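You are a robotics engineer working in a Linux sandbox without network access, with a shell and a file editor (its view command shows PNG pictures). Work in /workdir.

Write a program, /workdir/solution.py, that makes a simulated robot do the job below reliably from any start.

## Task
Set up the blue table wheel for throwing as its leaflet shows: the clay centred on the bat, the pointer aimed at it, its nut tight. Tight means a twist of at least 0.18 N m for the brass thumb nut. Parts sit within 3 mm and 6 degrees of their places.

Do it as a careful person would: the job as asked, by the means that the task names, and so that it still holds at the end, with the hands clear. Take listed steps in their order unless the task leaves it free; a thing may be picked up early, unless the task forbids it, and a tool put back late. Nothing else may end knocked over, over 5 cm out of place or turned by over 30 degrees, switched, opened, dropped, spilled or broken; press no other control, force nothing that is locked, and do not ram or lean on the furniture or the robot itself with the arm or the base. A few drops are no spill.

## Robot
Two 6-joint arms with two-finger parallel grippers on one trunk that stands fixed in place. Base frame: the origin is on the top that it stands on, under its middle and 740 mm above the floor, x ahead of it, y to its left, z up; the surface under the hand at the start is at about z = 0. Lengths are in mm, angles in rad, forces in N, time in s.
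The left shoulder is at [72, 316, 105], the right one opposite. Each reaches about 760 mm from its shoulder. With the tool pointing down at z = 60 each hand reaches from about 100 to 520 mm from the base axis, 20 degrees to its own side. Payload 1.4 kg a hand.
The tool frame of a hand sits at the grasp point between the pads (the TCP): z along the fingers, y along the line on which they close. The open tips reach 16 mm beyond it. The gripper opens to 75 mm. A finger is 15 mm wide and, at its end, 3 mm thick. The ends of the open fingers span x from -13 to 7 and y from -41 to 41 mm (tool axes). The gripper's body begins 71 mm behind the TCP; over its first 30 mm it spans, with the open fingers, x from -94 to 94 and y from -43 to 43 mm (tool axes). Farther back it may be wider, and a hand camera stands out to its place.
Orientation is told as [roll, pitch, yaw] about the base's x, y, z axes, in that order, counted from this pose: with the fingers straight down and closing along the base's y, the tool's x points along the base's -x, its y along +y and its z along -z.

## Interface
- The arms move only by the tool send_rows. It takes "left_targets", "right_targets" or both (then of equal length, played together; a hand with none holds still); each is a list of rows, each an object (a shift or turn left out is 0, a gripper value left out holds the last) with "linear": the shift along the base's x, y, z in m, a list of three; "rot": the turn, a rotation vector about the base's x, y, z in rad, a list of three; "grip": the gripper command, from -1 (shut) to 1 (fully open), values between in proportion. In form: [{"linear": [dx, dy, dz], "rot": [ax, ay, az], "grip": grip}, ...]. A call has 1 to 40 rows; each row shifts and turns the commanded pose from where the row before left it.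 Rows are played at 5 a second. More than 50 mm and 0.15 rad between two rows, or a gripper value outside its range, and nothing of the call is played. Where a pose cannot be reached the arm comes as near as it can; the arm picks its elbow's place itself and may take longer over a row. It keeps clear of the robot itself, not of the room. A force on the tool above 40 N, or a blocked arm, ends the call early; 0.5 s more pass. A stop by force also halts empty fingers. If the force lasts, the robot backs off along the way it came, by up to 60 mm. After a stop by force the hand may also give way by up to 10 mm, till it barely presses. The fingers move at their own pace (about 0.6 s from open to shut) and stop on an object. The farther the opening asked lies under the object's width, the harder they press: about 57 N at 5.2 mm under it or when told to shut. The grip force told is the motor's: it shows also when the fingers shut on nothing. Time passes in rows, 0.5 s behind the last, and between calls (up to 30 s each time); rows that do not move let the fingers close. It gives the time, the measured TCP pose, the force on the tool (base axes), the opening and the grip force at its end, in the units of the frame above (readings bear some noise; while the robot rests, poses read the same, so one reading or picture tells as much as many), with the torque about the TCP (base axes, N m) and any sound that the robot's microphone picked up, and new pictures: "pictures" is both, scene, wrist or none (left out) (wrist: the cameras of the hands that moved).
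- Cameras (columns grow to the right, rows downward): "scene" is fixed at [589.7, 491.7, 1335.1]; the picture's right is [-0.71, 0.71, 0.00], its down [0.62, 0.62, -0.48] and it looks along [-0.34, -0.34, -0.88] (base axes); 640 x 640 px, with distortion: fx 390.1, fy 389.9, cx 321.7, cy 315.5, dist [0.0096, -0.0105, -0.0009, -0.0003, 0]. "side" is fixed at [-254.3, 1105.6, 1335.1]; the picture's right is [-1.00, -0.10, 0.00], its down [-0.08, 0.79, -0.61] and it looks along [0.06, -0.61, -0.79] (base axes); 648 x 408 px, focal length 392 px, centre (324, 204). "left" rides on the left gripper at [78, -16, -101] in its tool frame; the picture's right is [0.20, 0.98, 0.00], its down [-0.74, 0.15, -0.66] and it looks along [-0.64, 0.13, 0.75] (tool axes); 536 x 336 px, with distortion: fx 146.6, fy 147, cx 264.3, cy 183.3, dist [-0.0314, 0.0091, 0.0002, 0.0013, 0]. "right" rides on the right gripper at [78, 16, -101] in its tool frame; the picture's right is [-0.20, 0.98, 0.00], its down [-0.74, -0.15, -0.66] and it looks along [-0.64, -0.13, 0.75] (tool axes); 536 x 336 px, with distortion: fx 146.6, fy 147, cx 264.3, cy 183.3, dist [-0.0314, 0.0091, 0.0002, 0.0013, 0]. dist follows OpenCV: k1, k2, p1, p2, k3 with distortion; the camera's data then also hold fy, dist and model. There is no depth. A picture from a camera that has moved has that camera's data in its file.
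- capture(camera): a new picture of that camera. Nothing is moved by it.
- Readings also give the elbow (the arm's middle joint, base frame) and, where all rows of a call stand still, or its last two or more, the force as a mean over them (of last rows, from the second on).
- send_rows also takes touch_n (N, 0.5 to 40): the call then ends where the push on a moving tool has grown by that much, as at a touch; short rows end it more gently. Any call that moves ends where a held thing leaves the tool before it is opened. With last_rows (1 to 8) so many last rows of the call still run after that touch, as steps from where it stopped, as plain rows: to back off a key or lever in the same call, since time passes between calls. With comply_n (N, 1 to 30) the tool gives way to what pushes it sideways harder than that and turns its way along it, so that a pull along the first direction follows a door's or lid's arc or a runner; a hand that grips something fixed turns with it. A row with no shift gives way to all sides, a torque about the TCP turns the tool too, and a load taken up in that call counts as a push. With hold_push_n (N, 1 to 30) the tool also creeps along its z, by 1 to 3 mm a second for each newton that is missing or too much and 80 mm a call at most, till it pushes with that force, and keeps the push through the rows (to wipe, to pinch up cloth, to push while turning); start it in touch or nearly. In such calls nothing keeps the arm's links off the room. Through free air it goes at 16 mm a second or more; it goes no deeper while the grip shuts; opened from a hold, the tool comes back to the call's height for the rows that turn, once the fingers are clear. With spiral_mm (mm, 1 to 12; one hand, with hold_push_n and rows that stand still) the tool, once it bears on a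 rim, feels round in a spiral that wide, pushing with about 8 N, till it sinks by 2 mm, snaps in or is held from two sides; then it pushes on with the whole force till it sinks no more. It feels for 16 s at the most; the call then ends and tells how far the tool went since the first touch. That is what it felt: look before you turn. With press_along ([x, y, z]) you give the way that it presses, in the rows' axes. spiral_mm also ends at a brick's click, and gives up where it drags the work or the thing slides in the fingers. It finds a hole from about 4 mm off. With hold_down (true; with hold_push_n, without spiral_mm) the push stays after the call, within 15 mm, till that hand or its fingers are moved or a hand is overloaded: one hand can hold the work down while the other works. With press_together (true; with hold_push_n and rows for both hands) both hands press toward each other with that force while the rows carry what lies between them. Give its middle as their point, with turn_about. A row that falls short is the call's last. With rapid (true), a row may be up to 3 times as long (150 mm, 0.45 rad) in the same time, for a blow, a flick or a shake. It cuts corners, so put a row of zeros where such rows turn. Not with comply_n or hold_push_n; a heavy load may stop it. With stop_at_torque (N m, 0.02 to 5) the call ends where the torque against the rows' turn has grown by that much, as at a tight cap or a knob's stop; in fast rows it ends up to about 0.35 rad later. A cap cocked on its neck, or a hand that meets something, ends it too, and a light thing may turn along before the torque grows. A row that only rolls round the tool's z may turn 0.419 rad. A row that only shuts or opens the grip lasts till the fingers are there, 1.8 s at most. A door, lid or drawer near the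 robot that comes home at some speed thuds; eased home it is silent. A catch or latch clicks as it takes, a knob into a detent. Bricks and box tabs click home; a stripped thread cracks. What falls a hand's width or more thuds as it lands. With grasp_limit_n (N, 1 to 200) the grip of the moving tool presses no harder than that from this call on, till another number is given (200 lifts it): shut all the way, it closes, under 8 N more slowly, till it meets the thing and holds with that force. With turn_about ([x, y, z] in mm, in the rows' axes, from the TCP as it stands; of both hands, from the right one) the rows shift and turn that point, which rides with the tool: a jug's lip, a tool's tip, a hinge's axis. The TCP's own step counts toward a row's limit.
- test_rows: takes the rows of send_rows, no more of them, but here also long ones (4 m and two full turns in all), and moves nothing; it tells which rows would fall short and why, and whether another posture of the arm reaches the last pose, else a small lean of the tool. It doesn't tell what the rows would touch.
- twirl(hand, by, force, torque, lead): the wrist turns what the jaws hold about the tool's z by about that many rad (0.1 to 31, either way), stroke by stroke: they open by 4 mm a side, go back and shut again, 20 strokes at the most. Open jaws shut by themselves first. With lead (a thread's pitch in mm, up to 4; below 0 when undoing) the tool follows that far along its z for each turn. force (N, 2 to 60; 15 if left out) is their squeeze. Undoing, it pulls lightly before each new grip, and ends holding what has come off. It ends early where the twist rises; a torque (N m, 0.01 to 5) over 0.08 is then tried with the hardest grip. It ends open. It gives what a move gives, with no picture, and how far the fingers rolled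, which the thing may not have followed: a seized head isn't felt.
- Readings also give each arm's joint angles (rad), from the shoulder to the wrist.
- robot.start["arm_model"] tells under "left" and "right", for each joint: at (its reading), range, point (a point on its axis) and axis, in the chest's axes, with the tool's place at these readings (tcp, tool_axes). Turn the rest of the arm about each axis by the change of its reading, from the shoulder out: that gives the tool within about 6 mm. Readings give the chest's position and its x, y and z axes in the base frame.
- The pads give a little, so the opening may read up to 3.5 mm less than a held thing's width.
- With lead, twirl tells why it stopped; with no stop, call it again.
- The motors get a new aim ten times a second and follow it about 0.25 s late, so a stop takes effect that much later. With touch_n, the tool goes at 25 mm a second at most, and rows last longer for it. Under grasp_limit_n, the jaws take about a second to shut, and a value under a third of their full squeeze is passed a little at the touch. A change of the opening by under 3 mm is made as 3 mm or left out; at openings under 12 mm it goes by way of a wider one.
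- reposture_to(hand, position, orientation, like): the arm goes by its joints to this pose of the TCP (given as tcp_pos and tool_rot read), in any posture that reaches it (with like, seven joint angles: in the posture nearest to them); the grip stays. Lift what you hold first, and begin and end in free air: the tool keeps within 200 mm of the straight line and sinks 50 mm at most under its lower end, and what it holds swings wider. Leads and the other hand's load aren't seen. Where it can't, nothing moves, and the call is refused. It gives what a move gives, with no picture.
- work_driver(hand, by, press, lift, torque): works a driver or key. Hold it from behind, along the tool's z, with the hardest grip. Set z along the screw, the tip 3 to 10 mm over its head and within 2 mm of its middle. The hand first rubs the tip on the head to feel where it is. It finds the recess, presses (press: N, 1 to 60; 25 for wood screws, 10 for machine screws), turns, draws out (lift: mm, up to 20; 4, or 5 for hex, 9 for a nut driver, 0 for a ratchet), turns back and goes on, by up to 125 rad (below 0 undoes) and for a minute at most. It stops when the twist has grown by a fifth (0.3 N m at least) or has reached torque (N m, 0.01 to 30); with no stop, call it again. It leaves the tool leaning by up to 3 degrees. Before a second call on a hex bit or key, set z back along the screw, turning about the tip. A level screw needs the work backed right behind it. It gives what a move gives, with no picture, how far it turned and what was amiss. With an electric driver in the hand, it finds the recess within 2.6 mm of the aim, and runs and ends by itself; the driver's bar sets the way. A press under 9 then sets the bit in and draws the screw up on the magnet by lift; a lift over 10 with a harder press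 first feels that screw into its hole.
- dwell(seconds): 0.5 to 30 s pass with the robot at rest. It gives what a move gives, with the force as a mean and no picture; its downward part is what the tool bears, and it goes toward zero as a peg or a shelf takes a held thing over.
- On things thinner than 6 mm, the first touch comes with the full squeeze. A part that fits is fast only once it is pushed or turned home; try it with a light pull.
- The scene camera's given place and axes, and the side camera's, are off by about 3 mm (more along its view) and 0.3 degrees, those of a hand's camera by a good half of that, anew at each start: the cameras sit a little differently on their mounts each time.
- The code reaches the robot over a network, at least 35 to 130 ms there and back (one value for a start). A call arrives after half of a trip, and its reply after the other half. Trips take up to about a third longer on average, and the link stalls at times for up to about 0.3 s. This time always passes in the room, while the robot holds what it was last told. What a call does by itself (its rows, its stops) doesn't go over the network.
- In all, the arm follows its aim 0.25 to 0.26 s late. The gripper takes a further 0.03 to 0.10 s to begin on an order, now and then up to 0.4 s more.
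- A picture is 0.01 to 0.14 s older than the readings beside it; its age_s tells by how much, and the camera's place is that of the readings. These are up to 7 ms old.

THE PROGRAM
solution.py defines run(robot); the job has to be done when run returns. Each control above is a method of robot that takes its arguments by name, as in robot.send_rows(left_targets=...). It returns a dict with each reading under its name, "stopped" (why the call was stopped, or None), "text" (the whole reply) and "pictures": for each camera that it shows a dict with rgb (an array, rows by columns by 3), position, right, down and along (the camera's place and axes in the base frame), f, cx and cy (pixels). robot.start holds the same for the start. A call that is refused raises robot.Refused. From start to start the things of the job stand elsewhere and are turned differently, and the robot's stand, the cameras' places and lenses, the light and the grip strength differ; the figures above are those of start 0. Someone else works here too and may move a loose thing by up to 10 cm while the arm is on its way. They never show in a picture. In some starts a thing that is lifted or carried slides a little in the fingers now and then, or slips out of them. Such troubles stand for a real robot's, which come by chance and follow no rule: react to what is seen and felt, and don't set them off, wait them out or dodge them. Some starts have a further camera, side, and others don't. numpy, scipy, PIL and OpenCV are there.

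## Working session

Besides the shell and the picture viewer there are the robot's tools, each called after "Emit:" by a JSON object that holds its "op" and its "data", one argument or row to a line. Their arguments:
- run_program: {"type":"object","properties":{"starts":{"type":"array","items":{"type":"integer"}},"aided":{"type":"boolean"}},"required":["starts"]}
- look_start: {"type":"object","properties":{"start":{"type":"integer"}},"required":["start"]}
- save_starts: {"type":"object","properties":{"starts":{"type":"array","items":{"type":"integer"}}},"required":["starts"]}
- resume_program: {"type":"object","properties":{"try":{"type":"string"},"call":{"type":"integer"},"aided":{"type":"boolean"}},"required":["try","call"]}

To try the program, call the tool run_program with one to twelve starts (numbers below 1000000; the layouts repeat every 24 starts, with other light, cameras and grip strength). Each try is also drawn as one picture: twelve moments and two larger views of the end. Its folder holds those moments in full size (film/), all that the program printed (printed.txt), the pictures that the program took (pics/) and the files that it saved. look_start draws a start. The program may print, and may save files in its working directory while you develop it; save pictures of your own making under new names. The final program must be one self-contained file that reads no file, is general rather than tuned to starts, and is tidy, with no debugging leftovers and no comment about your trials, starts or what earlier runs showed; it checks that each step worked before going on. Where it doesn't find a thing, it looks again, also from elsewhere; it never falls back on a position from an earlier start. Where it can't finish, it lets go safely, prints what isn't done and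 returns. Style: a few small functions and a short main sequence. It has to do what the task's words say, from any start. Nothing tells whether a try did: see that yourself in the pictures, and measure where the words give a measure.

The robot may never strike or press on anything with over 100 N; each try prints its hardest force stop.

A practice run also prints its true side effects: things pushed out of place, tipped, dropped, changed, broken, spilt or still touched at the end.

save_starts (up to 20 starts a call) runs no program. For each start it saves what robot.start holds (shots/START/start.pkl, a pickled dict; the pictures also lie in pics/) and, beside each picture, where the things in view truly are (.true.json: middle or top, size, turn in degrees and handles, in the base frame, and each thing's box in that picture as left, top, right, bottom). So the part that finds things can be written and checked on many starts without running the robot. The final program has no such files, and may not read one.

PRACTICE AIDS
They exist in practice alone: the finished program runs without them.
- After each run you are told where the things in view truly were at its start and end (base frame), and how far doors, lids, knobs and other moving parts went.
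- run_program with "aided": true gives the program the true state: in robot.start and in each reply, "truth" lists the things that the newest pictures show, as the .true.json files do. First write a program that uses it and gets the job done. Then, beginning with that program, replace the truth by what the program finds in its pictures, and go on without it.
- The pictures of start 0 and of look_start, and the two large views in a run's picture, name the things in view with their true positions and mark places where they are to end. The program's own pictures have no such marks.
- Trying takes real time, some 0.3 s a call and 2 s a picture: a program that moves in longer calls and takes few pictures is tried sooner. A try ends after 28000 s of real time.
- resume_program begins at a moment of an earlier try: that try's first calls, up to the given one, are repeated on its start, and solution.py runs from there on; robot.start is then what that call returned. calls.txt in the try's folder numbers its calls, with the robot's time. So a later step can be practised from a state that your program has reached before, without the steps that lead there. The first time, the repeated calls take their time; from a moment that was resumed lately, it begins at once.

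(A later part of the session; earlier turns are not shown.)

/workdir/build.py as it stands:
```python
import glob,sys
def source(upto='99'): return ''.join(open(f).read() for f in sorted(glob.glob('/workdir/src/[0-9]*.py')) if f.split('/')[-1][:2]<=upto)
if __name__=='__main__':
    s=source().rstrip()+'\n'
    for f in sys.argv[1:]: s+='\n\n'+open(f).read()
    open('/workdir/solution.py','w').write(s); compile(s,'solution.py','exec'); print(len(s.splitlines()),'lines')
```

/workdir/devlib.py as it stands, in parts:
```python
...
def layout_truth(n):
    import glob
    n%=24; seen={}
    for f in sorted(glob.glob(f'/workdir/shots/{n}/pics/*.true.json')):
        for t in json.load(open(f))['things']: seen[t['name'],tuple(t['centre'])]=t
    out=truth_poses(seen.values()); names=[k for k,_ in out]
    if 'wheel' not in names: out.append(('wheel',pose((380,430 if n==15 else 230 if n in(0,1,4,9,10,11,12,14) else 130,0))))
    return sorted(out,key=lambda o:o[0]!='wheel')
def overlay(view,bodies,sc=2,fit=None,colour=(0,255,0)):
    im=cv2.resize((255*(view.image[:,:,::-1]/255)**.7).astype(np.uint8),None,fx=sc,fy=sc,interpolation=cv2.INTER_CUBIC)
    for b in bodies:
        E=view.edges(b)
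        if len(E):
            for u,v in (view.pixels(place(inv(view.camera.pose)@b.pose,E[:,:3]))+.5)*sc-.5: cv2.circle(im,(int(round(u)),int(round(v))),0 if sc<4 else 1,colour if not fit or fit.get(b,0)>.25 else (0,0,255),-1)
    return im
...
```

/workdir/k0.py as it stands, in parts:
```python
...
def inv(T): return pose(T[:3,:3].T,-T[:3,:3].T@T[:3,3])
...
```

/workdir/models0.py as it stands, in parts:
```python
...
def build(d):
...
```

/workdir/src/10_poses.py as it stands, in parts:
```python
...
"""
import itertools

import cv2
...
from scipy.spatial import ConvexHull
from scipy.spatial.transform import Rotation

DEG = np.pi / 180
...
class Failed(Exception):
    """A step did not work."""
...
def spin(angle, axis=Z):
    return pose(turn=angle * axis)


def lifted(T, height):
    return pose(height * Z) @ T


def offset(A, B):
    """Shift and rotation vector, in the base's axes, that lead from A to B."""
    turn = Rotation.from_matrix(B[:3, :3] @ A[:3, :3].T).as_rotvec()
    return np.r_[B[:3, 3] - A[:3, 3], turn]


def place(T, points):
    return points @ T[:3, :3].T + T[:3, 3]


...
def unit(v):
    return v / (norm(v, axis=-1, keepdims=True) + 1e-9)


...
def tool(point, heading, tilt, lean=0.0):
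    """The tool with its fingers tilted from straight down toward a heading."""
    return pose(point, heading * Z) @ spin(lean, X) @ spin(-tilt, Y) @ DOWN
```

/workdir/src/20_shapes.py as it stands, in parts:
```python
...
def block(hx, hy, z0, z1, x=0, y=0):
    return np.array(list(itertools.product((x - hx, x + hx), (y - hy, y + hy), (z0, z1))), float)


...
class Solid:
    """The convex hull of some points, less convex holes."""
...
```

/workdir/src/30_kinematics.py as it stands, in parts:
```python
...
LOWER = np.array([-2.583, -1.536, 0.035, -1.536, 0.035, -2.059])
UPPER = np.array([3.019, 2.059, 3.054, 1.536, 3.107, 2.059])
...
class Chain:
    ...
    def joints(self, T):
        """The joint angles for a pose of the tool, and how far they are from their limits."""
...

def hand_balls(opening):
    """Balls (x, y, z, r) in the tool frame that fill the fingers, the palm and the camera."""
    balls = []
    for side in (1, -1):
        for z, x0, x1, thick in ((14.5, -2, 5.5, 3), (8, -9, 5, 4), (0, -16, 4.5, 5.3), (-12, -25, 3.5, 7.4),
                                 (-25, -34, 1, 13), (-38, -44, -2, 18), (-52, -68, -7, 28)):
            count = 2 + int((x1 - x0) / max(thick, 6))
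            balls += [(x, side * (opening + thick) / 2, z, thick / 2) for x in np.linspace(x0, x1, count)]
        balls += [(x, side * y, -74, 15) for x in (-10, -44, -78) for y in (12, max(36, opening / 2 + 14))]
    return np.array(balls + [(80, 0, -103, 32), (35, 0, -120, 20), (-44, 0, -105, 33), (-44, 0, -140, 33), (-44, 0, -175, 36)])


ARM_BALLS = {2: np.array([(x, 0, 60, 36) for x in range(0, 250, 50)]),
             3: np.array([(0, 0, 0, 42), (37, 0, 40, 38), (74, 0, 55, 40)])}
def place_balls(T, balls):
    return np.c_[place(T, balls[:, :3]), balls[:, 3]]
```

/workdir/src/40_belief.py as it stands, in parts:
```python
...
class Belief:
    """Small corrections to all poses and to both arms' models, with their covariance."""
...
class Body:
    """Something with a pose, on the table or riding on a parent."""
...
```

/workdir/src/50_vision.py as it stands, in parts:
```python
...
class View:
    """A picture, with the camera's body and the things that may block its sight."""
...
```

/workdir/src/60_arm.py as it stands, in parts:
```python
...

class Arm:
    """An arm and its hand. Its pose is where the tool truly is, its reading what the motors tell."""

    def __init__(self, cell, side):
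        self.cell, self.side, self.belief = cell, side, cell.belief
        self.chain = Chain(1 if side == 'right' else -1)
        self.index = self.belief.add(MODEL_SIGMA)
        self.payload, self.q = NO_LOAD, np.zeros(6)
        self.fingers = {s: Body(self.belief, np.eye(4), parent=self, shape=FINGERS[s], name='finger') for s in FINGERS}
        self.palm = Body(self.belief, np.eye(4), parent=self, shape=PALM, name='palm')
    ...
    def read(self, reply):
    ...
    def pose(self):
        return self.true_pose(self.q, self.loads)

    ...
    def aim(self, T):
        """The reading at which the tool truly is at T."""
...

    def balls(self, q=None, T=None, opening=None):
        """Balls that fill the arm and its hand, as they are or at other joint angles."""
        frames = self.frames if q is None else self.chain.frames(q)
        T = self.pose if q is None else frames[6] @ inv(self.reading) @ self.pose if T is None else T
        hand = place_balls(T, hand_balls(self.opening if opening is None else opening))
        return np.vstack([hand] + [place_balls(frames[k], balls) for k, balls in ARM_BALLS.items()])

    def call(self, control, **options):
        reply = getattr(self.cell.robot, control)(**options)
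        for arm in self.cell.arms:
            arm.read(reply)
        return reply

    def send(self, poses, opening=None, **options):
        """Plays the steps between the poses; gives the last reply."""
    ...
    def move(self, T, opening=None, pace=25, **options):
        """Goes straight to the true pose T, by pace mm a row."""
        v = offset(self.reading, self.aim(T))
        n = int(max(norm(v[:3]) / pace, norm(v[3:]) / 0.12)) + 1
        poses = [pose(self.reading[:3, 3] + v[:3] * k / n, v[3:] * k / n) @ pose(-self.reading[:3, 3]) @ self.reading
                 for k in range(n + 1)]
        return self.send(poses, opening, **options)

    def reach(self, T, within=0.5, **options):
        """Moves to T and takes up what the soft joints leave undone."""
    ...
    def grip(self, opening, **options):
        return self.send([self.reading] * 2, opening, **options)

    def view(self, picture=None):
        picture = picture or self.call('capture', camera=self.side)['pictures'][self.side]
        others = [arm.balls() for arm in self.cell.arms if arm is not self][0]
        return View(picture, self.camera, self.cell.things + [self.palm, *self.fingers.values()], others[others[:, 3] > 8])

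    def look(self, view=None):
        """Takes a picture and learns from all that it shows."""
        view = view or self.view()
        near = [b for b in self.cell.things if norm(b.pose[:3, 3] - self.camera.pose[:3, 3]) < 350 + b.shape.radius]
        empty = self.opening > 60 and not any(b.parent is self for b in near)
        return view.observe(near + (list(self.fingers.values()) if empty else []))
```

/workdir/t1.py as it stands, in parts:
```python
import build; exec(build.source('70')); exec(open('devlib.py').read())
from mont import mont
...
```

```bash
cd /workdir/src && python - <<'E'
s=open('30_kinematics.py').read()
s=s.replace("def hand_balls(opening):","@functools.lru_cache\ndef hand_balls(opening):")
open('30_kinematics.py','w').write(s)
s=open('10_poses.py').read()
s=s.replace("import itertools\n","import functools\nimport itertools\nfrom typing import NamedTuple\n")
open('10_poses.py','w').write(s)
s=open('60_arm.py').read()
a=s.index("    def balls(self, q=None"); b=s.index("    def call(self")
s=s[:a]+'''    def balls(self, frames=None, T=None, opening=None):
        """Balls that fill the arm and its hand, as they are or with the tool at T."""
        frames, T = (self.frames, self.pose) if frames is None else (frames, T)
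        hand = place_balls(T, hand_balls(round(self.opening if opening is None else opening)))
        return np.vstack([hand] + [place_balls(frames[k], balls) for k, balls in ARM_BALLS.items()])

    @property
    def other(self):
        return next(arm for arm in self.cell.arms if arm is not self)

    @property
    def held(self):
        return [thing for thing in self.cell.things if thing.parent is self]

    def ease(self, T, opening, solids):
        """How well the arm can stand with its tool at T: 1 is in comfort, below 0 not at all."""
        q, margin = self.chain.joints(T)
        if margin < 0.07:
            return margin - 0.07
        return min((margin - 0.07) / 0.2, room(self.balls(self.chain.frames(q), T, opening), solids))

    def travel(self, T, opening=None):
        """Goes to the true pose T in an arc by the joints, clear of everything."""
        goal, margin = self.chain.joints(self.aim(T))
        if margin < 0:
            raise Failed(f'the {self.side} arm cannot reach its goal')
        solids, chance = self.cell.solids(self.held) + [self.other.balls()], np.random.default_rng(0)
        error = inv(self.reading) @ self.pose
        load = [np.c_[place(part.local, part.shape.points), np.zeros(len(part.shape.points))] for part in self.held]
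        best = -np.inf, None
        for rise in np.linspace(0, 1.6, 120):
            high = chance.uniform([-0.7, 0.7, 1.0], [0.3, 1.3, 1.5])
            knots = self.q + np.outer([0, *chance.uniform([0, 0.7], [0.3, 1]), 1] if rise else [0, 1 / 3, 2 / 3, 1], goal - self.q)
            knots[1:3, 1:5] += rise * chance.uniform(0.3, 1, (2, 1)) * (np.r_[high, np.pi / 2] - knots[1:3, 1:5])
            path = self.arc(knots)
            balls, spare = [], []
            for frames in path[1:]:
                at = frames[6] @ error
                balls += [self.balls(frames, at, max(self.opening, opening or 0))] + [place_balls(at, b) for b in load]
                away = min(norm(offset(frames[6], end[6]) * [1, 1, 1, 80, 80, 80]) for end in (path[0], path[-1]))
                spare += [np.full(len(b), min(0.3 * away, 16)) for b in balls[len(spare):]]
            best = max(best, (room(np.vstack(balls), solids, np.concatenate(spare)), -rise, path), key=lambda b: b[0])
            if best[0] > 0.7:
                break
        if best[0] < -3:
            raise Failed(f'no clear way for the {self.side} arm')
        self.route_note = best[:2]
        reply = self.send([frames[6] for frames in best[2]], opening)
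        if reply['stopped'] and self.held == []:
            raise Failed(f'the {self.side} arm was stopped on its way: {reply["stopped"]}')

    def arc(self, knots):
        """Frames along the curve that four postures span, a row apart, slow at both ends."""
        def curve(n):
            t = np.linspace(0, 1, n + 1)[:, None]
            t = t - 0.7 * np.sin(2 * np.pi * t) / (2 * np.pi)
            blend = np.hstack([(1 - t) ** 3, 3 * t * (1 - t) ** 2, 3 * t * t * (1 - t), t ** 3])
            return [self.chain.frames(q.clip(LOWER + 0.01, UPPER - 0.01)) for q in blend @ knots]
        path = curve(12)
        steps = np.array([offset(A[6], B[6]) for A, B in zip(path, path[1:])])
        return curve(int(12 * max(norm(steps[:, :3], axis=1).max() / 40, norm(steps[:, 3:], axis=1).max() / 0.125)) + 2)

'''+s[b:]
s=s.replace("others = [arm.balls() for arm in self.cell.arms if arm is not self][0]","others = self.other.balls()")
s=s.replace("empty = self.opening > 60 and not any(b.parent is self for b in near)","empty = self.opening > 60 and not self.held")
s=s.replace('''class Arm:
''','''def room(balls, solids, spare=0.0):
    """The least gap from the balls to the table and the solids, as a share of the gap that they need."""
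    points, size, need = balls[:, :3], balls[:, 3] + spare, 0.5 + balls[:, 3] / 3
    least = ((points[:, 2] - size) / need).min()
    for entry in solids:
        if isinstance(entry, np.ndarray):
            gap = (cdist(points, entry[:, :3]) - entry[:, 3]).min(1) - 15
            least = min(least, ((gap - size) / need).min())
            continue
        to_solid, middle, solid = entry
        near = norm(points - middle, axis=1) < solid.radius + size + need
        if near.any():
            least = min(least, ((solid.gap(place(to_solid, points[near])) - size[near]) / need[near]).min())
    return min(least, 1.0)


class Arm:
''')
open('60_arm.py','w').write(s)
s=open('10_poses.py').read()
s=s.replace("from scipy.spatial.transform","from scipy.spatial.distance import cdist\nfrom scipy.spatial.transform")
open('10_poses.py','w').write(s)
E
cat > 70_cell.py <<'E'
# --------------------------------------------------------------- the work top

# Room kept free round the wheel: its leaflet behind it, the other kit and its leaflet to its right.
KEEP_OUT = [Solid(np.vstack([block(90, 265, 0, 0, 310, -20), block(38, 265, 280, 280, 362, -20)])),
            Solid(block(110, 25, 0, 11, -40, -500)), Solid(block(24, 24, 0, 40, 115, -500)),
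            Solid(block(140, 40, 0, 75, 0, -595)), Solid(block(160, 100, 0, 200, 0, -750)),
            Solid(np.vstack([block(90, 250, 0, 0, 310, -720), block(38, 250, 280, 280, 362, -720)]))]
MAST = Solid(block(40, 40, 0, 900))


class Cell:
    """The robot, the things that it has seen and the room that it must keep out of."""

    def __init__(self, robot):
        self.robot, self.belief, self.things = robot, Belief(), []
        self.fixtures = [(np.eye(4), MAST)]
        self.arms = [Arm(self, side) for side in ('left', 'right')]

    def add(self, name, T, sigma):
        self.things.append(Body(self.belief, T, sigma, shape=SHAPES[name], name=name))
        return self.things[-1]

    def named(self, name):
        return [thing for thing in self.things if thing.name == name]

    def solids(self, without=()):
        posed = self.fixtures + [(thing.pose, solid) for thing in self.things if thing not in without
                                 for solid in thing.shape.solids]
        return [(inv(T), place(T, solid.middle), solid) for T, solid in posed]


E
cat > 75_grasps.py <<'E'
# --------------------------------------------------------------------- grasps

PAD = np.array([(7.1, 0, -40), (7.1, 0, 16), (-3.5, 0, 16), (-53, 0, -40)])


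def pinch(point, heading, tilt, depth, lean=0.0):
    """The tool with its pads centred on a point and reaching some depth below it."""
    outline = place(tool((0, 0, 0), 0, tilt), PAD)
    low = outline[:, 2].argmin()
    z = outline[low, 2] + depth
    x = np.mean([np.interp(z, side[:, 2], side[:, 0]) for side in (outline[low::-1], outline[low:])])
    return pose(point, heading * Z) @ spin(lean, X) @ tool((-x, 0, -z), 0, tilt)


def turns(n):
    return np.arange(n) * 2 * np.pi / n


def grasps(spots, depth, tilts, best_tilt):
    """All pinches at the spots (point, heading, lean, cost), each with its cost."""
    return [(pinch(point, heading, tilt * DEG, depth, lean), cost + abs(tilt - best_tilt) / 120)
            for point, heading, lean, cost in spots for tilt in tilts]


class Kind(NamedTuple):
    """How a part is handled."""
    grasps: list
    width: float     # between the pads
    opening: float   # of the fingers as they come and go
    force: float     # the most that it is squeezed with
    mass: float
    symmetry: int    # how many turns about its axis look the same
    draw: float      # how far it rises to come free where it lies
    sink: float      # how far it goes down onto its seat


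KINDS = {
    'pan': Kind(grasps([((118.6 * np.cos(a), 118.6 * np.sin(a), 32), a + side * np.pi / 2, side * 0.185, abs(a - np.pi / 2) / 3)
                        for a in np.arange(30, 151, 10) * DEG for side in (1, -1)], 14, range(-10, 51, 10), 10),
                3.8, 28, 200, 0.15, 1, 0, 16),
    'head': Kind(grasps([((0, 0, 20), side * np.pi / 2, 0, 0) for side in (1, -1)], 10, range(0, 41, 5), 20),
                 51, 68, 200, 0.4, 2, 0, 18),
    'pin': Kind(grasps([((0, 0, 5), a, 0, 0) for a in turns(24)], 3, range(0, 61, 10), 10), 12, 30, 200, 0, 24, 12, 12),
    'bat': Kind(grasps([((69.5 * end, 0, 9), side * np.pi / 2, 0, 0) for end in (1, -1) for side in (1, -1)], 7.5, range(-5, 46, 5), 15),
                17, 32, 200, 0.2, 2, 0, 10),
    'ball': Kind(grasps([((0, 0, 22), a, 0, 0) for a in turns(24)], 10, range(0, 51, 10), 15), 51, 75, 6, 0.12, 24, 0, 0),
    'post': Kind(grasps([((0, 0, z), a, 0, z / 400) for a in turns(4) for z in (60, 80, 100)], 10, range(30, 81, 5), 45),
                 12, 50, 200, 0.05, 4, 26, 26),
    'pointer': Kind(grasps([((0, 0, 8), a, 0, 0) for a in turns(2)], 5.5, range(-10, 56, 5), 20), 22, 44, 200, 0.02, 1, 0, 26),
    'nut': Kind(grasps([((0, 0, 7), a, 0, 0) for a in turns(24)], 4.5, range(0, 61, 5), 20), 26.4, 46, 200, 0.05, 24, 0, 11),
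}


def backed_off(T, name):
    """Where the open hand waits before it takes a part, and goes after it has let go."""
    return lifted(T, 10) @ pose(-50 * Z) if name == 'post' else lifted(T, 50 if name == 'ball' else 32)


def like(T, name):
    return [T @ spin(a) for a in turns(KINDS[name].symmetry)]


class Judge:
    """Rates poses of the hands for taking a part and for setting it down."""

    def __init__(self, cell, part):
        self.part, self.kind, self.known = part, KINDS[part.name], {}
        self.solids = cell.solids([part])

    def rate(self, arm, T, rise):
        key = arm.side, rise, (T.round(2) + 0.0).tobytes()
        if key not in self.known:
            ease = 1.0
            for at in (T, lifted(T, rise + 14), backed_off(T, self.part.name)):
                if ease > 0:
                    ease = min(ease, arm.ease(at, self.kind.opening, self.solids))
            self.known[key] = ease
        return self.known[key]

    def best_seat(self, arm, grasp, seats):
        return max(((self.rate(arm, seat @ grasp, self.kind.sink), k) for k, seat in enumerate(seats)))

    def best_move(self, arms, start, seats):
        """(merit, arm, grasp) of the best way to bring the part from start to one of the seats in one hold."""
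        best = -np.inf, None, None
        for (grasp, cost), arm in itertools.product(sorted(self.kind.grasps, key=lambda g: g[1]), arms):
            ease = self.rate(arm, start @ grasp, self.kind.draw) if 1 - cost > best[0] else 0
            if ease > 0 and ease - cost > best[0]:
                ease = min(ease, self.best_seat(arm, grasp, seats)[0])
                if ease > 0 and ease - cost > best[0]:
                    best = ease - cost, arm, grasp
        return best


E
cd /workdir && cat > t2.py <<'E'
import build,sys; exec(build.source('75')); exec(open('devlib.py').read())
def desc(T):
    z=T[:3,2]; y=T[:3,1]; h=np.degrees(np.arctan2(-y[0],y[1])); return f'h{h:.0f} t{np.degrees(np.arctan2(z@[np.cos(h*DEG),np.sin(h*DEG),0],-z[2])):.0f}'
for n in map(int,sys.argv[1:]) if sys.argv[1:] else range(24):
    class R: start=pickle.load(open(f'shots/{n}/start.pkl','rb'))
    cell=Cell(R)
    for k,T in layout_truth(n): cell.add(k,T,[2,2,.2,.002,.002,.03])
    W=cell.named('wheel')[0].pose; cell.fixtures+=[(W,s) for s in KEEP_OUT]+[(cell.named('bat')[0].pose,Solid(block(42,55,-28,0)))]
    H=lifted(W,94.3); P=W@lifted(SOCKET,70); pans=sorted(cell.named('pan'),key=lambda b:b.pose[1,3]); pins=cell.named('pin')
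    jobs=[(pans[0],W@lifted(spin(-np.pi/2),DECK)),(pans[1],W@lifted(spin(np.pi/2),DECK)),(cell.named('head')[0],H)]+[(p,H@pose((0,58*s,20))) for p,s in zip(pins,(1,-1))]+[(cell.named('bat')[0],lifted(H,20)),(cell.named('ball')[0],lifted(H,29))]
    jobs+=[(b,P) for b in cell.named('post')]+[(b,lifted(P,110.3)@spin(np.pi/2)) for b in cell.named('pointer')]+[(b,lifted(P,125)) for b in cell.named('nut')]
    out=f'{n} wy{W[1,3]:.0f}'; t=time.time()
    for part,seat in jobs:
        J=Judge(cell,part); seats=like(seat,part.name); m,arm,G=J.best_move(cell.arms,part.pose,seats)
        if arm:
            s=seats[J.best_seat(arm,G,seats)[1]]; out+=f' | {part.name[:4]} {arm.side[0]} {m:.2f} {desc(part.pose@G)}>{desc(s@G).split()[0]}'
        else: out+=f' | {part.name[:4]} NONE'
        part.put(seat,[1]*6)
    print(out,f'{time.time()-t:.1f}s',flush=True)
E
python t2.py
```

```text
0 wy230 | pan l 0.54 h50 t30>h-40 | pan NONE | head l 0.19 h-90 t15>h-90 | pin l 0.83 h-77 t30>h-0 | pin l 0.75 h-32 t40>h30 | bat r -0.24 h85 t45>h90 | ball l 0.88 h-86 t30>h-15 | post r 0.72 h-2 t55>h45 | poin NONE | nut l 0.07 h-78 t45>h15 0.8s
1 wy230 | pan l 0.54 h49 t30>h-40 | pan l -0.08 h-14 t30>h80 | head l -0.01 h-92 t5>h-90 | pin l 0.75 h-75 t40>h-15 | pin l 0.67 h-60 t50>h30 | bat NONE | ball l 0.88 h-119 t30>h-15 | post r 0.77 h15 t55>h45 | poin NONE | nut NONE 0.6s
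2 wy130 | pan l 0.62 h19 t40>h-70 | pan l 0.18 h-20 t20>h70 | head l 0.65 h-82 t20>h-90 | pin l 0.67 h-68 t50>h-30 | pin r 0.83 h7 t30>h60 | bat NONE | ball r 0.30 h-61 t40>h60 | post r 0.85 h7 t45>h45 | poin l 0.03 h-90 t40>h-45 | nut r -0.16 h-10 t45>h45 0.7s
3 wy130 | pan l 0.62 h20 t40>h-70 | pan l 0.29 h-30 t30>h60 | head l 0.10 h-84 t10>h-90 | pin l 0.67 h-82 t50>h-30 | pin r 0.83 h8 t30>h60 | bat NONE | ball l 0.79 h-77 t40>h-15 | post r 0.85 h8 t45>h45 | poin NONE | nut r 0.03 h21 t45>h45 0.7s
4 wy230 | pan l 0.54 h51 t30>h-40 | pan NONE | head l 0.27 h-87 t20>h-90 | pin l 0.83 h-100 t30>h-15 | pin l 0.75 h-40 t40>h30 | bat NONE | ball l 0.88 h-82 t30>h-15 | post r 0.77 h-10 t55>h45 | poin NONE | nut NONE 0.6s
5 wy130 | pan l 0.62 h19 t40>h-70 | pan l 0.59 h-27 t30>h60 | head r 0.56 h86 t40>h90 | pin l 0.67 h-95 t50>h-30 | pin r 0.83 h-5 t30>h60 | bat NONE | ball l 0.88 h-106 t30>h-15 | post r 0.85 h-5 t45>h45 | poin NONE | nut NONE 0.5s
6 wy130 | pan l 0.62 h21 t40>h-70 | pan l 0.59 h-27 t30>h60 | head l 0.38 h-91 t15>h-90 | pin l 0.67 h-77 t50>h-30 | pin r 0.83 h-17 t30>h60 | bat NONE | ball l 0.79 h-78 t40>h-15 | post r 0.85 h-17 t45>h45 | poin NONE | nut r 0.03 h34 t45>h45 0.6s
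7 wy130 | pan l 0.62 h16 t40>h-70 | pan l 0.59 h-28 t30>h60 | head l 0.38 h-97 t15>h-90 | pin l 0.67 h-88 t50>h-30 | pin r 0.83 h-28 t30>h60 | bat r 0.83 h86 t35>h90 | ball r 0.30 h-72 t40>h60 | post r 0.85 h-28 t45>h45 | poin NONE | nut r 0.03 h-16 t45>h45 0.7s
8 wy130 | pan l 0.62 h21 t40>h-70 | pan l 0.29 h-30 t30>h60 | head r 0.56 h100 t40>h90 | pin l 0.56 h-68 t50>h-30 | pin r 0.83 h-8 t30>h60 | bat r 0.41 h90 t30>h90 | ball l 0.79 h-107 t40>h-15 | post r 0.85 h-8 t45>h45 | poin NONE | nut NONE 0.7s
9 wy230 | pan l 0.54 h50 t30>h-40 | pan l -0.11 h-10 t30>h80 | head l 0.21 h-89 t20>h-90 | pin l 0.83 h-82 t30>h-0 | pin l 0.75 h-37 t40>h30 | bat r -0.24 h85 t45>h90 | ball l 0.88 h-78 t30>h-15 | post r 0.72 h-7 t55>h45 | poin NONE | nut NONE 0.6s
10 wy230 | pan l 0.54 h54 t30>h-40 | pan l 0.29 h-17 t40>h70 | head l 0.19 h-90 t15>h-90 | pin l 0.83 h-73 t30>h15 | pin l 0.75 h-43 t40>h30 | bat r -0.24 h90 t45>h90 | ball l 0.88 h-87 t30>h-15 | post r 0.72 h-13 t55>h45 | poin l 0.83 h-68 t40>h-45 | nut NONE 0.8s
11 wy230 | pan l 0.54 h52 t30>h-40 | pan NONE | head l -0.01 h-89 t5>h-90 | pin l 0.83 h-84 t30>h-0 | pin l 0.75 h-39 t40>h30 | bat NONE | ball l 0.88 h-65 t30>h-15 | post r 0.72 h-9 t55>h45 | poin NONE | nut NONE 0.6s
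12 wy230 | pan l 0.54 h50 t30>h-40 | pan l -0.11 h-10 t30>h80 | head l 0.19 h-87 t15>h-90 | pin l 0.83 h-91 t30>h-0 | pin l 0.75 h-46 t40>h30 | bat r -0.24 h94 t45>h90 | ball l 0.88 h-86 t30>h-15 | post r 0.77 h-16 t55>h45 | poin NONE | nut NONE 0.6s
13 wy130 | pan l 0.62 h24 t40>h-70 | pan l 0.29 h-30 t30>h60 | head l 0.38 h-90 t15>h-90 | pin l 0.53 h-66 t50>h-30 | pin r 0.83 h24 t30>h60 | bat NONE | ball l 0.79 h-80 t40>h-15 | post r 0.85 h24 t45>h45 | poin NONE | nut r 0.03 h40 t45>h45 0.6s
14 wy230 | pan l 0.54 h52 t30>h-40 | pan l -0.08 h-6 t30>h80 | head l 0.10 h-98 t10>h-90 | pin l 0.75 h-89 t40>h-15 | pin l 0.75 h-29 t40>h30 | bat NONE | ball l 0.88 h-73 t30>h-15 | post r 0.72 h1 t55>h45 | poin NONE | nut NONE 0.7s
15 wy430 | pan l -0.10 h62 t50>h-30 | pan NONE | head l 0.14 h88 t10>h90 | pin l 0.92 h-95 t20>h60 | pin l 0.83 h-5 t30>h60 | bat l 0.64 h81 t25>h90 | ball l 0.88 h-124 t30>h-15 | post l 0.85 h-95 t45>h45 | poin NONE | nut l 0.88 h-71 t35>h15 0.7s
16 wy130 | pan l 0.62 h24 t40>h-70 | pan l 0.42 h-30 t30>h60 | head r 0.35 h92 t40>h90 | pin l 0.08 h-58 t50>h-30 | pin r 0.83 h2 t30>h60 | bat r 0.78 h86 t35>h90 | ball l 0.88 h-92 t30>h-15 | post r 0.85 h2 t45>h45 | poin NONE | nut r 0.03 h-1 t45>h45 0.6s
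17 wy130 | pan l 0.62 h22 t40>h-70 | pan l 0.29 h-30 t30>h60 | head NONE | pin l 0.67 h-78 t50>h-30 | pin r 0.83 h-3 t30>h60 | bat r 0.24 h90 t30>h90 | ball r 0.30 h-66 t40>h60 | post r 0.85 h-3 t45>h45 | poin NONE | nut r 0.03 h-30 t45>h45 0.8s
18 wy130 | pan l 0.62 h18 t40>h-70 | pan l 0.35 h-33 t30>h60 | head r 0.56 h82 t40>h90 | pin l 0.67 h-66 t50>h-30 | pin r 0.83 h-6 t30>h60 | bat r 0.41 h90 t30>h90 | ball l 0.88 h-108 t30>h-15 | post r 0.85 h-6 t45>h45 | poin NONE | nut r 0.03 h-6 t45>h45 0.6s
19 wy130 | pan l 0.62 h21 t40>h-70 | pan l 0.32 h-30 t30>h60 | head l 0.38 h-80 t15>h-90 | pin l 0.66 h-62 t50>h-30 | pin r 0.83 h-17 t30>h60 | bat r 0.83 h90 t35>h90 | ball l 0.79 h-99 t40>h-15 | post r 0.85 h-17 t45>h45 | poin NONE | nut NONE 0.6s
20 wy130 | pan l 0.62 h19 t40>h-70 | pan l 0.53 h-32 t30>h60 | head l 0.10 h-78 t10>h-90 | pin l 0.67 h-73 t50>h-30 | pin r 0.83 h2 t30>h60 | bat NONE | ball l 0.79 h-76 t40>h-15 | post r 0.85 h2 t45>h45 | poin NONE | nut NONE 0.7s
21 wy130 | pan l 0.62 h26 t40>h-70 | pan l 0.29 h-30 t30>h60 | head l 0.10 h-87 t10>h-90 | pin l 0.67 h-60 t50>h-30 | pin r 0.83 h-0 t30>h60 | bat r -0.06 h90 t30>h90 | ball r 0.30 h-72 t40>h60 | post r 0.85 h-0 t45>h45 | poin l 0.31 h-73 t40>h-45 | nut NONE 0.7s
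22 wy130 | pan l 0.62 h23 t40>h-70 | pan l 0.19 h-30 t30>h60 | head l 0.92 h-78 t30>h-90 | pin l 0.67 h-85 t50>h-30 | pin r 0.83 h-10 t30>h60 | bat NONE | ball l 0.79 h-80 t40>h-0 | post r 0.85 h-10 t45>h45 | poin NONE | nut NONE 0.7s
23 wy130 | pan l 0.62 h18 t40>h-70 | pan l 0.35 h-29 t30>h60 | head NONE | pin l 0.67 h-79 t50>h-30 | pin r 0.83 h-4 t30>h60 | bat r 0.41 h90 t30>h90 | ball l 0.88 h-145 t30>h15 | post r 0.85 h-4 t45>h45 | poin NONE | nut r 0.03 h-50 t45>h45 0.8s
```

```bash
cd /workdir && cat > t3.py <<'E'
import build,sys; exec(build.source('75')); exec(open('devlib.py').read())
def why(arm,T,rise,kind,cell,part):
    out=[]
    for at in (T,lifted(T,max(rise+6,16))):
        q,m=arm.chain.joints(at); lim=np.minimum(q-LOWER,UPPER-q); j=lim.argmin()
        out.append((m,'q%d'%j if lim[j]<=m+1e-9 else 'reach'))
    m,w=min(out)
    q,_=arm.chain.joints(T); B=arm.balls(arm.chain.frames(q),T,kind.opening); S=cell.solids([part]); r=room(B,S)
    return m,w,r
for n in map(int,sys.argv[2:]):
    class R: start=pickle.load(open(f'shots/{n}/start.pkl','rb'))
    cell=Cell(R)
    for k,T in layout_truth(n): cell.add(k,T,[2,2,.2,.002,.002,.03])
    W=cell.named('wheel')[0].pose; cell.fixtures+=[(W,s) for s in KEEP_OUT]+[(cell.named('bat')[0].pose,Solid(block(42,55,-28,0)))]
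    H=lifted(W,94.3); P=W@lifted(SOCKET,70); pans=sorted(cell.named('pan'),key=lambda b:b.pose[1,3]); pins=cell.named('pin')
    sw=-1 if 'swap' in sys.argv[1] else 1
    jobs=[(pans[0],W@lifted(spin(-sw*np.pi/2),DECK)),(pans[1],W@lifted(spin(sw*np.pi/2),DECK)),(cell.named('head')[0],H)]+[(p,H@pose((0,58*s,20))) for p,s in zip(pins,(1,-1))]+[(cell.named('bat')[0],lifted(H,20)),(cell.named('ball')[0],lifted(H,29))]
    jobs+=[(b,P) for b in cell.named('post')]+[(b,lifted(P,110.3)@spin(np.pi/2)) for b in cell.named('pointer')]+[(b,lifted(P,125)) for b in cell.named('nut')]
    for part,seat in jobs:
        if part.name in sys.argv[1]:
            kind=KINDS[part.name]; o=f'{n} wy{W[1,3]:.0f} {part.name} {part.pose[:2,3].round()}'
            for arm in cell.arms:
                res=[]
                for G,c in kind.grasps:
                    a=why(arm,part.pose@G,kind.draw,kind,cell,part)
                    sc=lambda a:min(a[0],a[2]*.3)
                    if sc(a)<-.25: continue
                    b=max(((why(arm,s@G,kind.sink,kind,cell,part),i) for i,s in enumerate(like(seat,part.name))),key=lambda x:sc(x[0]))[0]
                    T=part.pose@G; z=T[:3,2]; y=T[:3,1]; h=np.arctan2(-y[0],y[1]); t=np.arctan2(z@[np.cos(h),np.sin(h),0],-z[2])
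                    res.append((min(sc(a),sc(b)),f' || {arm.side[0]} h{h/DEG:.0f} t{t/DEG:.0f} at{G[:2,3].round()} pick {a[0]:.2f}{a[1]} r{a[2]:.1f} place {b[0]:.2f}{b[1]} r{b[2]:.1f}'))
                if res: o+=max(res)[1]
            print(o,flush=True)
        part.put(seat,[1]*6)
E
python t3.py pan 0 4 11 15 2 22; python t3.py pan,swap 0 4 11 15 2 22;  python t3.py head 0 1 11 15 3 17 23; python t3.py bat 0 1 4 11 2 3 5 6 13 20 22
```

```text
0 wy230 pan [353. 386.] || l h60 t40 at[-105.   57.] pick 0.32q2 r1.0 place 0.72q3 r1.0
0 wy230 pan [366. 536.] || l h-15 t30 at[ 17. 118.] pick 0.10q3 r1.0 place 0.10q5 r1.0
4 wy230 pan [328. 388.] || l h61 t30 at[-105.   57.] pick 0.42q2 r1.0 place 0.50q3 r1.0
4 wy230 pan [378. 544.] || l h-10 t30 at[ 17. 118.] pick 0.11reach r1.0 place 0.10q5 r1.0
11 wy230 pan [334. 378.] || l h62 t30 at[-105.   57.] pick 0.41q2 r1.0 place 0.50q3 r1.0
11 wy230 pan [365. 531.] || l h-15 t30 at[ 17. 118.] pick 0.14q3 r1.0 place 0.10q5 r1.0
15 wy430 pan [313. 577.] || l h62 t50 at[-104.   57.] pick 0.56q2 r0.6 place 0.29q3 r1.0
15 wy430 pan [335. 733.] || l h17 t50 at[-43. 111.] pick -0.12reach r0.6 place -0.16q5 r1.0
2 wy130 pan [325. 293.] || l h59 t30 at[-105.   57.] pick 0.34q2 r1.0 place 0.65q3 r1.0 || r h59 t50 at[-104.   57.] pick -0.14reach r0.6 place -1.98reach r1.0
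2 wy130 pan [376. 446.] || l h-30 t30 at[ 57. 105.] pick 0.23q3 r1.0 place 0.30q3 r1.0
22 wy130 pan [372. 279.] || l h63 t40 at[-105.   57.] pick 0.38q2 r1.0 place 0.90q3 r1.0 || r h63 t50 at[-104.   57.] pick 0.04reach r0.6 place -1.98reach r1.0
22 wy130 pan [382. 442.] || l h-30 t30 at[ 57. 105.] pick 0.24q3 r1.0 place 0.30q3 r1.0
0 wy230 pan [353. 386.] || l h-40 t30 at[74. 93.] pick 0.32q3 r1.0 place 0.60q3 r1.0
0 wy230 pan [366. 536.] || l h55 t40 at[-105.   57.] pick 0.76q2 r1.0 place 0.72q3 r1.0
4 wy230 pan [328. 388.] || l h-9 t10 at[ 17. 118.] pick 0.39q3 r1.0 place 0.31q3 r1.0
4 wy230 pan [378. 544.] || l h60 t40 at[-105.   57.] pick 0.75q2 r1.0 place 0.72q3 r1.0
11 wy230 pan [334. 378.] || l h2 t0 at[ -4. 119.] pick 0.30q3 r1.0 place 0.31q5 r1.0
11 wy230 pan [365. 531.] || l h55 t40 at[-105.   57.] pick 0.74q2 r1.0 place 0.72q3 r1.0
15 wy430 pan [313. 577.] || l h22 t20 at[-44. 111.] pick 0.41q3 r1.0 place 0.33q3 r1.0
15 wy430 pan [335. 733.] || l h57 t50 at[-104.   57.] pick 1.15q4 r0.6 place 0.29q3 r1.0
2 wy130 pan [325. 293.] || l h-61 t30 at[102.  62.] pick 0.35q3 r1.0 place 0.69q3 r1.0 || r h59 t50 at[-104.   57.] pick -0.14reach r0.6 place -0.18q3 r1.0
2 wy130 pan [376. 446.] || l h60 t40 at[-105.   57.] pick 0.47q2 r1.0 place 0.90q3 r1.0
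22 wy130 pan [372. 279.] || l h-57 t30 at[102.  62.] pick 0.35q3 r1.0 place 0.69q3 r1.0 || r h63 t50 at[-104.   57.] pick 0.04reach r0.6 place -0.18q3 r1.0
22 wy130 pan [382. 442.] || l h60 t40 at[-105.   57.] pick 0.48q2 r1.0 place 0.90q3 r1.0
0 wy230 head [253.  -2.] || l h-90 t15 at[-0.  3.] pick 0.71q3 r0.9 place 0.15q3 r1.0 || r h90 t40 at[-0. -5.] pick 0.78q2 r1.0 place -0.39reach r0.9
1 wy230 head [315. -14.] || l h-92 t5 at[-0.  3.] pick 0.42q3 r0.7 place 0.12q3 r1.0 || r h88 t40 at[-0. -5.] pick 0.94q2 r1.0 place -0.39reach r0.9
11 wy230 head [317. -14.] || l h-89 t5 at[-0.  3.] pick 0.41q3 r0.7 place 0.12q3 r1.0 || r h91 t40 at[-0. -5.] pick 0.97q2 r-0.7 place -0.39reach r0.9
15 wy430 head [298. 190.] || l h-92 t10 at[-0.  3.] pick 0.61q3 r0.5 place 0.15q3 r1.0 || r h88 t35 at[-0. -4.] pick 0.59reach r0.1 place -2.13reach r1.0
3 wy130 head [285. -93.] || l h-84 t10 at[-0.  3.] pick 0.41q3 r0.6 place 0.14q3 r1.0 || r h96 t35 at[-0. -4.] pick 0.81q2 r0.3 place 0.08reach r1.0
17 wy130 head [314. -98.] || l h-98 t0 at[-0.  3.] pick -0.10q3 r-0.2 place 0.10q3 r1.0 || r h82 t35 at[-0. -4.] pick 0.81q2 r0.4 place 0.08reach r1.0
23 wy130 head [320. -93.] || l h-84 t0 at[-0.  3.] pick -0.14q3 r-0.2 place 0.10q3 r1.0 || r h96 t35 at[-0. -4.] pick 0.84q3 r0.3 place 0.08reach r1.0
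0 wy230 bat [487.   1.] || l h-95 t5 at[-70.   2.] pick 0.12q3 r0.3 place 0.15q3 r1.0 || r h85 t45 at[-70.  -6.] pick 0.93q4 r0.0 place 0.15reach r0.9
1 wy230 bat [491.  -3.] || l h-92 t5 at[-70.   2.] pick 0.07q3 r0.3 place 0.15q3 r1.0 || r h88 t40 at[-70.  -6.] pick 0.85q3 r-0.5 place -0.05reach r1.0
4 wy230 bat [489.  -3.] || l h-90 t5 at[-70.   2.] pick 0.07q3 r0.3 place 0.15q3 r1.0 || r h90 t45 at[70. -6.] pick -0.06reach r1.0 place -0.62reach r0.9
11 wy230 bat [494.   3.] || l h-90 t5 at[-70.   2.] pick 0.07q3 r0.3 place 0.15q3 r1.0 || r h90 t35 at[-70.  -5.] pick 0.71q3 r-0.8 place -0.25reach r1.0
2 wy130 bat [496. -98.] || r h91 t45 at[70. -6.] pick -0.00reach r0.9 place -0.04reach r0.9
3 wy130 bat [ 498. -102.] || r h90 t45 at[70. -6.] pick 0.01reach r0.9 place -0.04reach r0.9
5 wy130 bat [ 495. -101.] || r h94 t45 at[70. -6.] pick -0.07reach r0.7 place -0.04reach r0.9
6 wy130 bat [ 490. -113.] || r h95 t45 at[70. -6.] pick -0.05reach r0.7 place -0.04reach r0.9
13 wy130 bat [ 498. -102.] || r h90 t45 at[70. -6.] pick 0.01reach r0.9 place -0.04reach r0.9
20 wy130 bat [ 498. -102.] || r h90 t25 at[-70.  -4.] pick 0.53q3 r0.1 place 0.09reach r1.0
22 wy130 bat [ 492. -116.] || r h88 t45 at[70. -6.] pick 0.13reach r1.0 place -0.04reach r0.9
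```

```bash
cd /workdir && cat > devhook.py <<'E'
exec(open('/workdir/devlib.py').read())
LOGF=open('log.txt','w',buffering=1); REC=[]; os.makedirs('ov',exist_ok=True)
def log(*a): print(*a,file=LOGF)
START=int(os.getcwd().split('start')[-1].split('_')[0]) if 'start' in os.getcwd() else -1
_call=Arm.call
def call(self,control,**o):
    before=self.reading; r=_call(self,control,**o); k=len(REC)
    pics={s:{**p,'rgb':cv2.imencode('.png',p['rgb'])[1]} for s,p in (r.get('pictures') or {}).items() if s in('left','right')}
    REC.append((control,o,{**r,'pictures':pics})); h=self.side
    if control!='capture':
        rows=o.get(h+'_targets',[]); want=sum((np.array(x['linear'])*1000 for x in rows),np.zeros(3))
        extra=[x for x in r['text'].split('\n') if x and not x.startswith(('left_','right_','time:','chest')) and 'allow a turn' not in x]
        log(f"{k} t{r['time']} {h[0]} n{len(rows)}",{a:b for a,b in o.items() if 'targets' not in a} or '','at',self.pose[:3,3].round(1),'want',want.round(1),'lag',(self.reading[:3,3]-before[:3,3]-want).round(1),'F',self.force,'M',r[h+'_wrist_torque'],'w',self.opening,r[h+'_finger_force'],r['stopped'] or '',extra or '')
    return r
Arm.call=call
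_observe=View.observe
def observe(self,bodies):
    arm=self.camera.parent; before=arm.pose; was={b:b.local for b in bodies}; fit=_observe(self,bodies)
    def mv(b):
        d=offset(was[b],b.local); return f'({d[:3].round(1)}{norm(d[3:])/DEG:.1f})' if norm(d[:3])>.6 or norm(d[3:])>.02 else ''
    log(f'   look{len(REC)-1} {arm.side[0]}',(offset(before,arm.pose)*[1,1,1,57.3,57.3,57.3]).round(1),' '.join(f"{b.name[:4]}{'*' if b.parent is arm else ''}:{f:.2f}{mv(b)}" for b,f in fit.items() if b.name!='finger'))
    cv2.imwrite(f'ov/{len(REC)-1:03d}.jpg',overlay(self,fit,2,fit),[1,88]); return fit
View.observe=observe
def dump(): pickle.dump(REC,open('rec.pkl','wb'))
def truth_cell(robot):
    cell=Cell(robot); REC.append(('start',{},{**robot.start,'pictures':{s:{**p,'rgb':cv2.imencode('.png',p['rgb'])[1]} for s,p in robot.start['pictures'].items() if s in('left','right')}}))
    for k,T in layout_truth(START): cell.add(k,T,[2,2,.2,.002,.002,.03])
    W=cell.named('wheel')[0].pose; cell.fixtures+=[(W,s) for s in KEEP_OUT]+[(cell.named('bat')[0].pose,Solid(block(42,55,-28,0)))]
    return cell
def over(arm,az): return arm.chain.frames(np.array([arm.chain.sign*az*DEG,0,1.25,1.5,np.pi/2,0]))[6]
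def wake(cell):
    for a in cell.arms:
        d=(a.pose[:3,3]-a.chain.links[0])*[1,1,0]; a.move(pose(-unit(d)*50*(norm(d)>300)+28*Z)@a.pose)
    l,r=cell.arms
    for a,az in ((l,15),(l,-25),(r,45),(r,10)): a.travel(over(a,az)); a.look()
E
cat > x1.py <<'E'
def run(robot):
    try: go(robot)
    finally: dump()
def go(robot):
    cell=truth_cell(robot); wake(cell); l,r=cell.arms; W=cell.named('wheel')[0].pose
    # camera shape
    for k,(hl,hr) in enumerate((((330,130,235,-60,45),(330,-80,200,80,50)),((300,130,235,-20,45),(360,-70,200,110,50)),((330,130,235,-60,45),(230,-60,200,70,55)))):
        l.travel(tool(hl[:3],hl[3]*DEG,hl[4]*DEG)); l.look(); r.travel(tool(hr[:3],hr[3]*DEG,hr[4]*DEG)); r.look(); log('CAMVIEW',len(REC)-1,l.pose.tolist(),r.camera.pose.tolist())
    r.travel(over(r,10))
    for tilt in (0,20,45):
        T=lambda z: W@pinch((-75,20,DECK+z),-20*DEG,tilt*DEG,0)
        l.travel(T(60),opening=30); l.reach(T(25)); l.look(); l.reach(T(5)); l.look(); log('TILT',tilt)
        for i in range(11): l.send([l.reading,lifted(l.reading,-1)]); log('      tip height',round(l.pose[2,3]-T(0)[2,3],2))
        l.look(); log('      tip height',round(l.pose[2,3]-T(0)[2,3],2))
        for i in range(7): l.send([l.reading,lifted(l.reading,1.5)]); log('      tip height',round(l.pose[2,3]-T(0)[2,3],2))
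        l.reach(T(6)); l.move(T(-10),pace=2,touch_n=4); log('      tip height',round(l.pose[2,3]-T(0)[2,3],2))
        l.grip(30); l.send([l.reading,lifted(l.reading,10)])
        l.send([l.reading]*10,hold_push_n=6,press_along=[0,0,-1]); log('      tip height',round(l.pose[2,3]-T(0)[2,3],2))
        l.grip(30); l.send([l.reading,lifted(l.reading,20)])
E
python build.py devhook.py x1.py
```

```text
851 lines
```

Emit:
{"op": "run_program", "data": {
  "starts": [1]
}}

```text
start 1: the program crashed; ended at 5 s after 4 calls; force stops 0; side effects: none; picture: runs/009_start1/film.png
truly, at the start (base frame, mm): splash pan half middle [375.0, 437.0, 20.0], turned -1.0 degrees; splash pan half middle [373.0, 587.0, 20.0], turned -4.0 degrees; aluminium head middle [315.0, -14.0, 10.0], turned -92.0 degrees; small red bat middle [491.0, -3.0, 33.0], turned -92.0 degrees; stiff clay ball middle [221.0, -149.0, 22.0], turned -119.0 degrees; bat pin middle [362.0, -183.0, 29.0], turned -75.0 degrees; bat pin middle [405.0, -171.0, 29.0], turned -75.0 degrees; gauge post middle [453.0, -158.0, 72.0], turned -75.0 degrees; gauge pointer middle [538.0, 434.0, 8.0], turned -89.0 degrees; brass thumb nut middle [630.0, -73.0, 7.0], turned -105.0 degrees; table wheel middle [380.0, 230.0, 56.0], turned -90.0 degrees; banded barrel middle [360.0, -360.0, 37.0], turned -90.0 degrees; blue bar die middle [416.0, -270.0, 5.0], turned -90.0 degrees; red strap die middle [338.0, -270.0, 5.0], turned -90.0 degrees; clay slug middle [475.0, -355.0, 24.0], turned -90.0 degrees; white piston middle [495.0, -270.0, 19.0], turned -90.0 degrees
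truly, at the end (base frame, mm): splash pan half middle [375.0, 437.0, 20.0], turned -1.0 degrees; splash pan half middle [373.0, 587.0, 20.0], turned -4.0 degrees; aluminium head middle [315.0, -14.0, 10.0], turned -92.0 degrees; small red bat middle [491.0, -3.0, 33.0], turned -92.0 degrees; stiff clay ball middle [221.0, -149.0, 22.0], turned -119.0 degrees; bat pin middle [362.0, -183.0, 29.0], turned -75.0 degrees; bat pin middle [405.0, -171.0, 29.0], turned -75.0 degrees; gauge post middle [453.0, -158.0, 72.0], turned -75.0 degrees; gauge pointer middle [538.0, 434.0, 8.0], turned -89.0 degrees; brass thumb nut middle [630.0, -73.0, 7.0], turned -105.0 degrees; banded barrel middle [360.0, -360.0, 37.0], turned -90.0 degrees; red strap die middle [338.0, -270.0, 5.0], turned -90.0 degrees; blue bar die middle [416.0, -270.0, 5.0], turned -90.0 degrees; yellow coil die middle [260.0, -270.0, 5.0], turned -90.0 degrees; die ring middle [265.0, -360.0, 7.0], turned -90.0 degrees; clay slug middle [475.0, -355.0, 24.0], turned -90.0 degrees
Traceback (most recent call last):
  File "solution.py", line 834, in run
    try: go(robot)
         ~~^^^^^^^
  File "solution.py", line 837, in go
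    cell=truth_cell(robot); wake(cell); l,r=cell.arms; W=cell.named('wheel')[0].pose
                            ~~~~^^^^^^
  File "solution.py", line 830, in wake
    for a,az in ((l,15),(l,-25),(r,45),(r,10)): a.travel(over(a,az)); a.look()
                                                                      ~~~~~~^^
  File "solution.py", line 665, in look
    view = view or self.view()
                   ~~~~~~~~~^^
  File "solution.py", line 659, in view
    picture = picture or self.call('capture', camera=self.side)['pictures'][self.side]
                         ~~~~~~~~~^^^^^^^^^^^^^^^^^^^^^^^^^^^^^
  File "solution.py", line 802, in call
    before=self.reading; r=_call(self,control,**o); k=len(REC)
                           ~~~~~^^^^^^^^^^^^^^^^^^
  File "solution.py", line 626, in call
    arm.read(reply)
    ~~~~~~~~^^^^^^^
  File "solution.py", line 530, in read
    self.reading = pose(reply[self.side + '_tcp_pos'], Rotation.from_euler('xyz', reply[self.side + '_tool_rot']).as_rotvec()) @ DOWN
                        ~~~~~^^^^^^^^^^^^^^^^^^^^^^^^
KeyError: 'left_tcp_pos'
```

```bash
cd /workdir && python - <<'E'
s=open('src/60_arm.py').read()
s=s.replace("picture = picture or self.call('capture', camera=self.side)['pictures'][self.side]","picture = picture or self.grip(None, pictures='wrist')['pictures'][self.side]")
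open('src/60_arm.py','w').write(s)
s=open('devhook.py').read()
s=s.replace("if control!='capture':","if 'pictures' not in o:")
open('devhook.py','w').write(s)
E
python build.py devhook.py x1.py
```

```text
851 lines
```

Emit:
{"op": "run_program", "data": {
  "starts": [1]
}}

```text
start 1: the program ran to its end; ended at 150 s after 135 calls; force stops 0; side effects: none; picture: runs/010_start1/film.png
truly, at the start (base frame, mm): splash pan half middle [375.0, 437.0, 20.0], turned -1.0 degrees; splash pan half middle [373.0, 587.0, 20.0], turned -4.0 degrees; aluminium head middle [315.0, -14.0, 10.0], turned -92.0 degrees; small red bat middle [491.0, -3.0, 33.0], turned -92.0 degrees; stiff clay ball middle [221.0, -149.0, 22.0], turned -119.0 degrees; bat pin middle [362.0, -183.0, 29.0], turned -75.0 degrees; bat pin middle [405.0, -171.0, 29.0], turned -75.0 degrees; gauge post middle [453.0, -158.0, 72.0], turned -75.0 degrees; gauge pointer middle [538.0, 434.0, 8.0], turned -89.0 degrees; brass thumb nut middle [630.0, -73.0, 7.0], turned -105.0 degrees; table wheel middle [380.0, 230.0, 56.0], turned -90.0 degrees; banded barrel middle [360.0, -360.0, 37.0], turned -90.0 degrees; blue bar die middle [416.0, -270.0, 5.0], turned -90.0 degrees; red strap die middle [338.0, -270.0, 5.0], turned -90.0 degrees; clay slug middle [475.0, -355.0, 24.0], turned -90.0 degrees; white piston middle [495.0, -270.0, 19.0], turned -90.0 degrees
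truly, at the end (base frame, mm): splash pan half middle [375.0, 437.0, 20.0], turned -1.0 degrees; splash pan half middle [373.0, 587.0, 20.0], turned -4.0 degrees; aluminium head middle [315.0, -14.0, 10.0], turned -92.0 degrees; small red bat middle [491.0, -3.0, 33.0], turned -92.0 degrees; stiff clay ball middle [221.0, -149.0, 22.0], turned -119.0 degrees; bat pin middle [362.0, -183.0, 29.0], turned -75.0 degrees; bat pin middle [405.0, -171.0, 29.0], turned -75.0 degrees; gauge post middle [453.0, -158.0, 72.0], turned -75.0 degrees; gauge pointer middle [538.0, 434.0, 8.0], turned -89.0 degrees; brass thumb nut middle [630.0, -73.0, 7.0], turned -105.0 degrees; table wheel middle [380.0, 230.0, 56.0], turned -90.0 degrees; banded barrel middle [360.0, -360.0, 37.0], turned -90.0 degrees; red strap die middle [338.0, -270.0, 5.0], turned -90.0 degrees; pin rack middle [410.0, -170.0, 15.0], turned -75.0 degrees; blue bar die middle [416.0, -270.0, 5.0], turned -90.0 degrees; yellow coil die middle [260.0, -270.0, 5.0], turned -90.0 degrees
```

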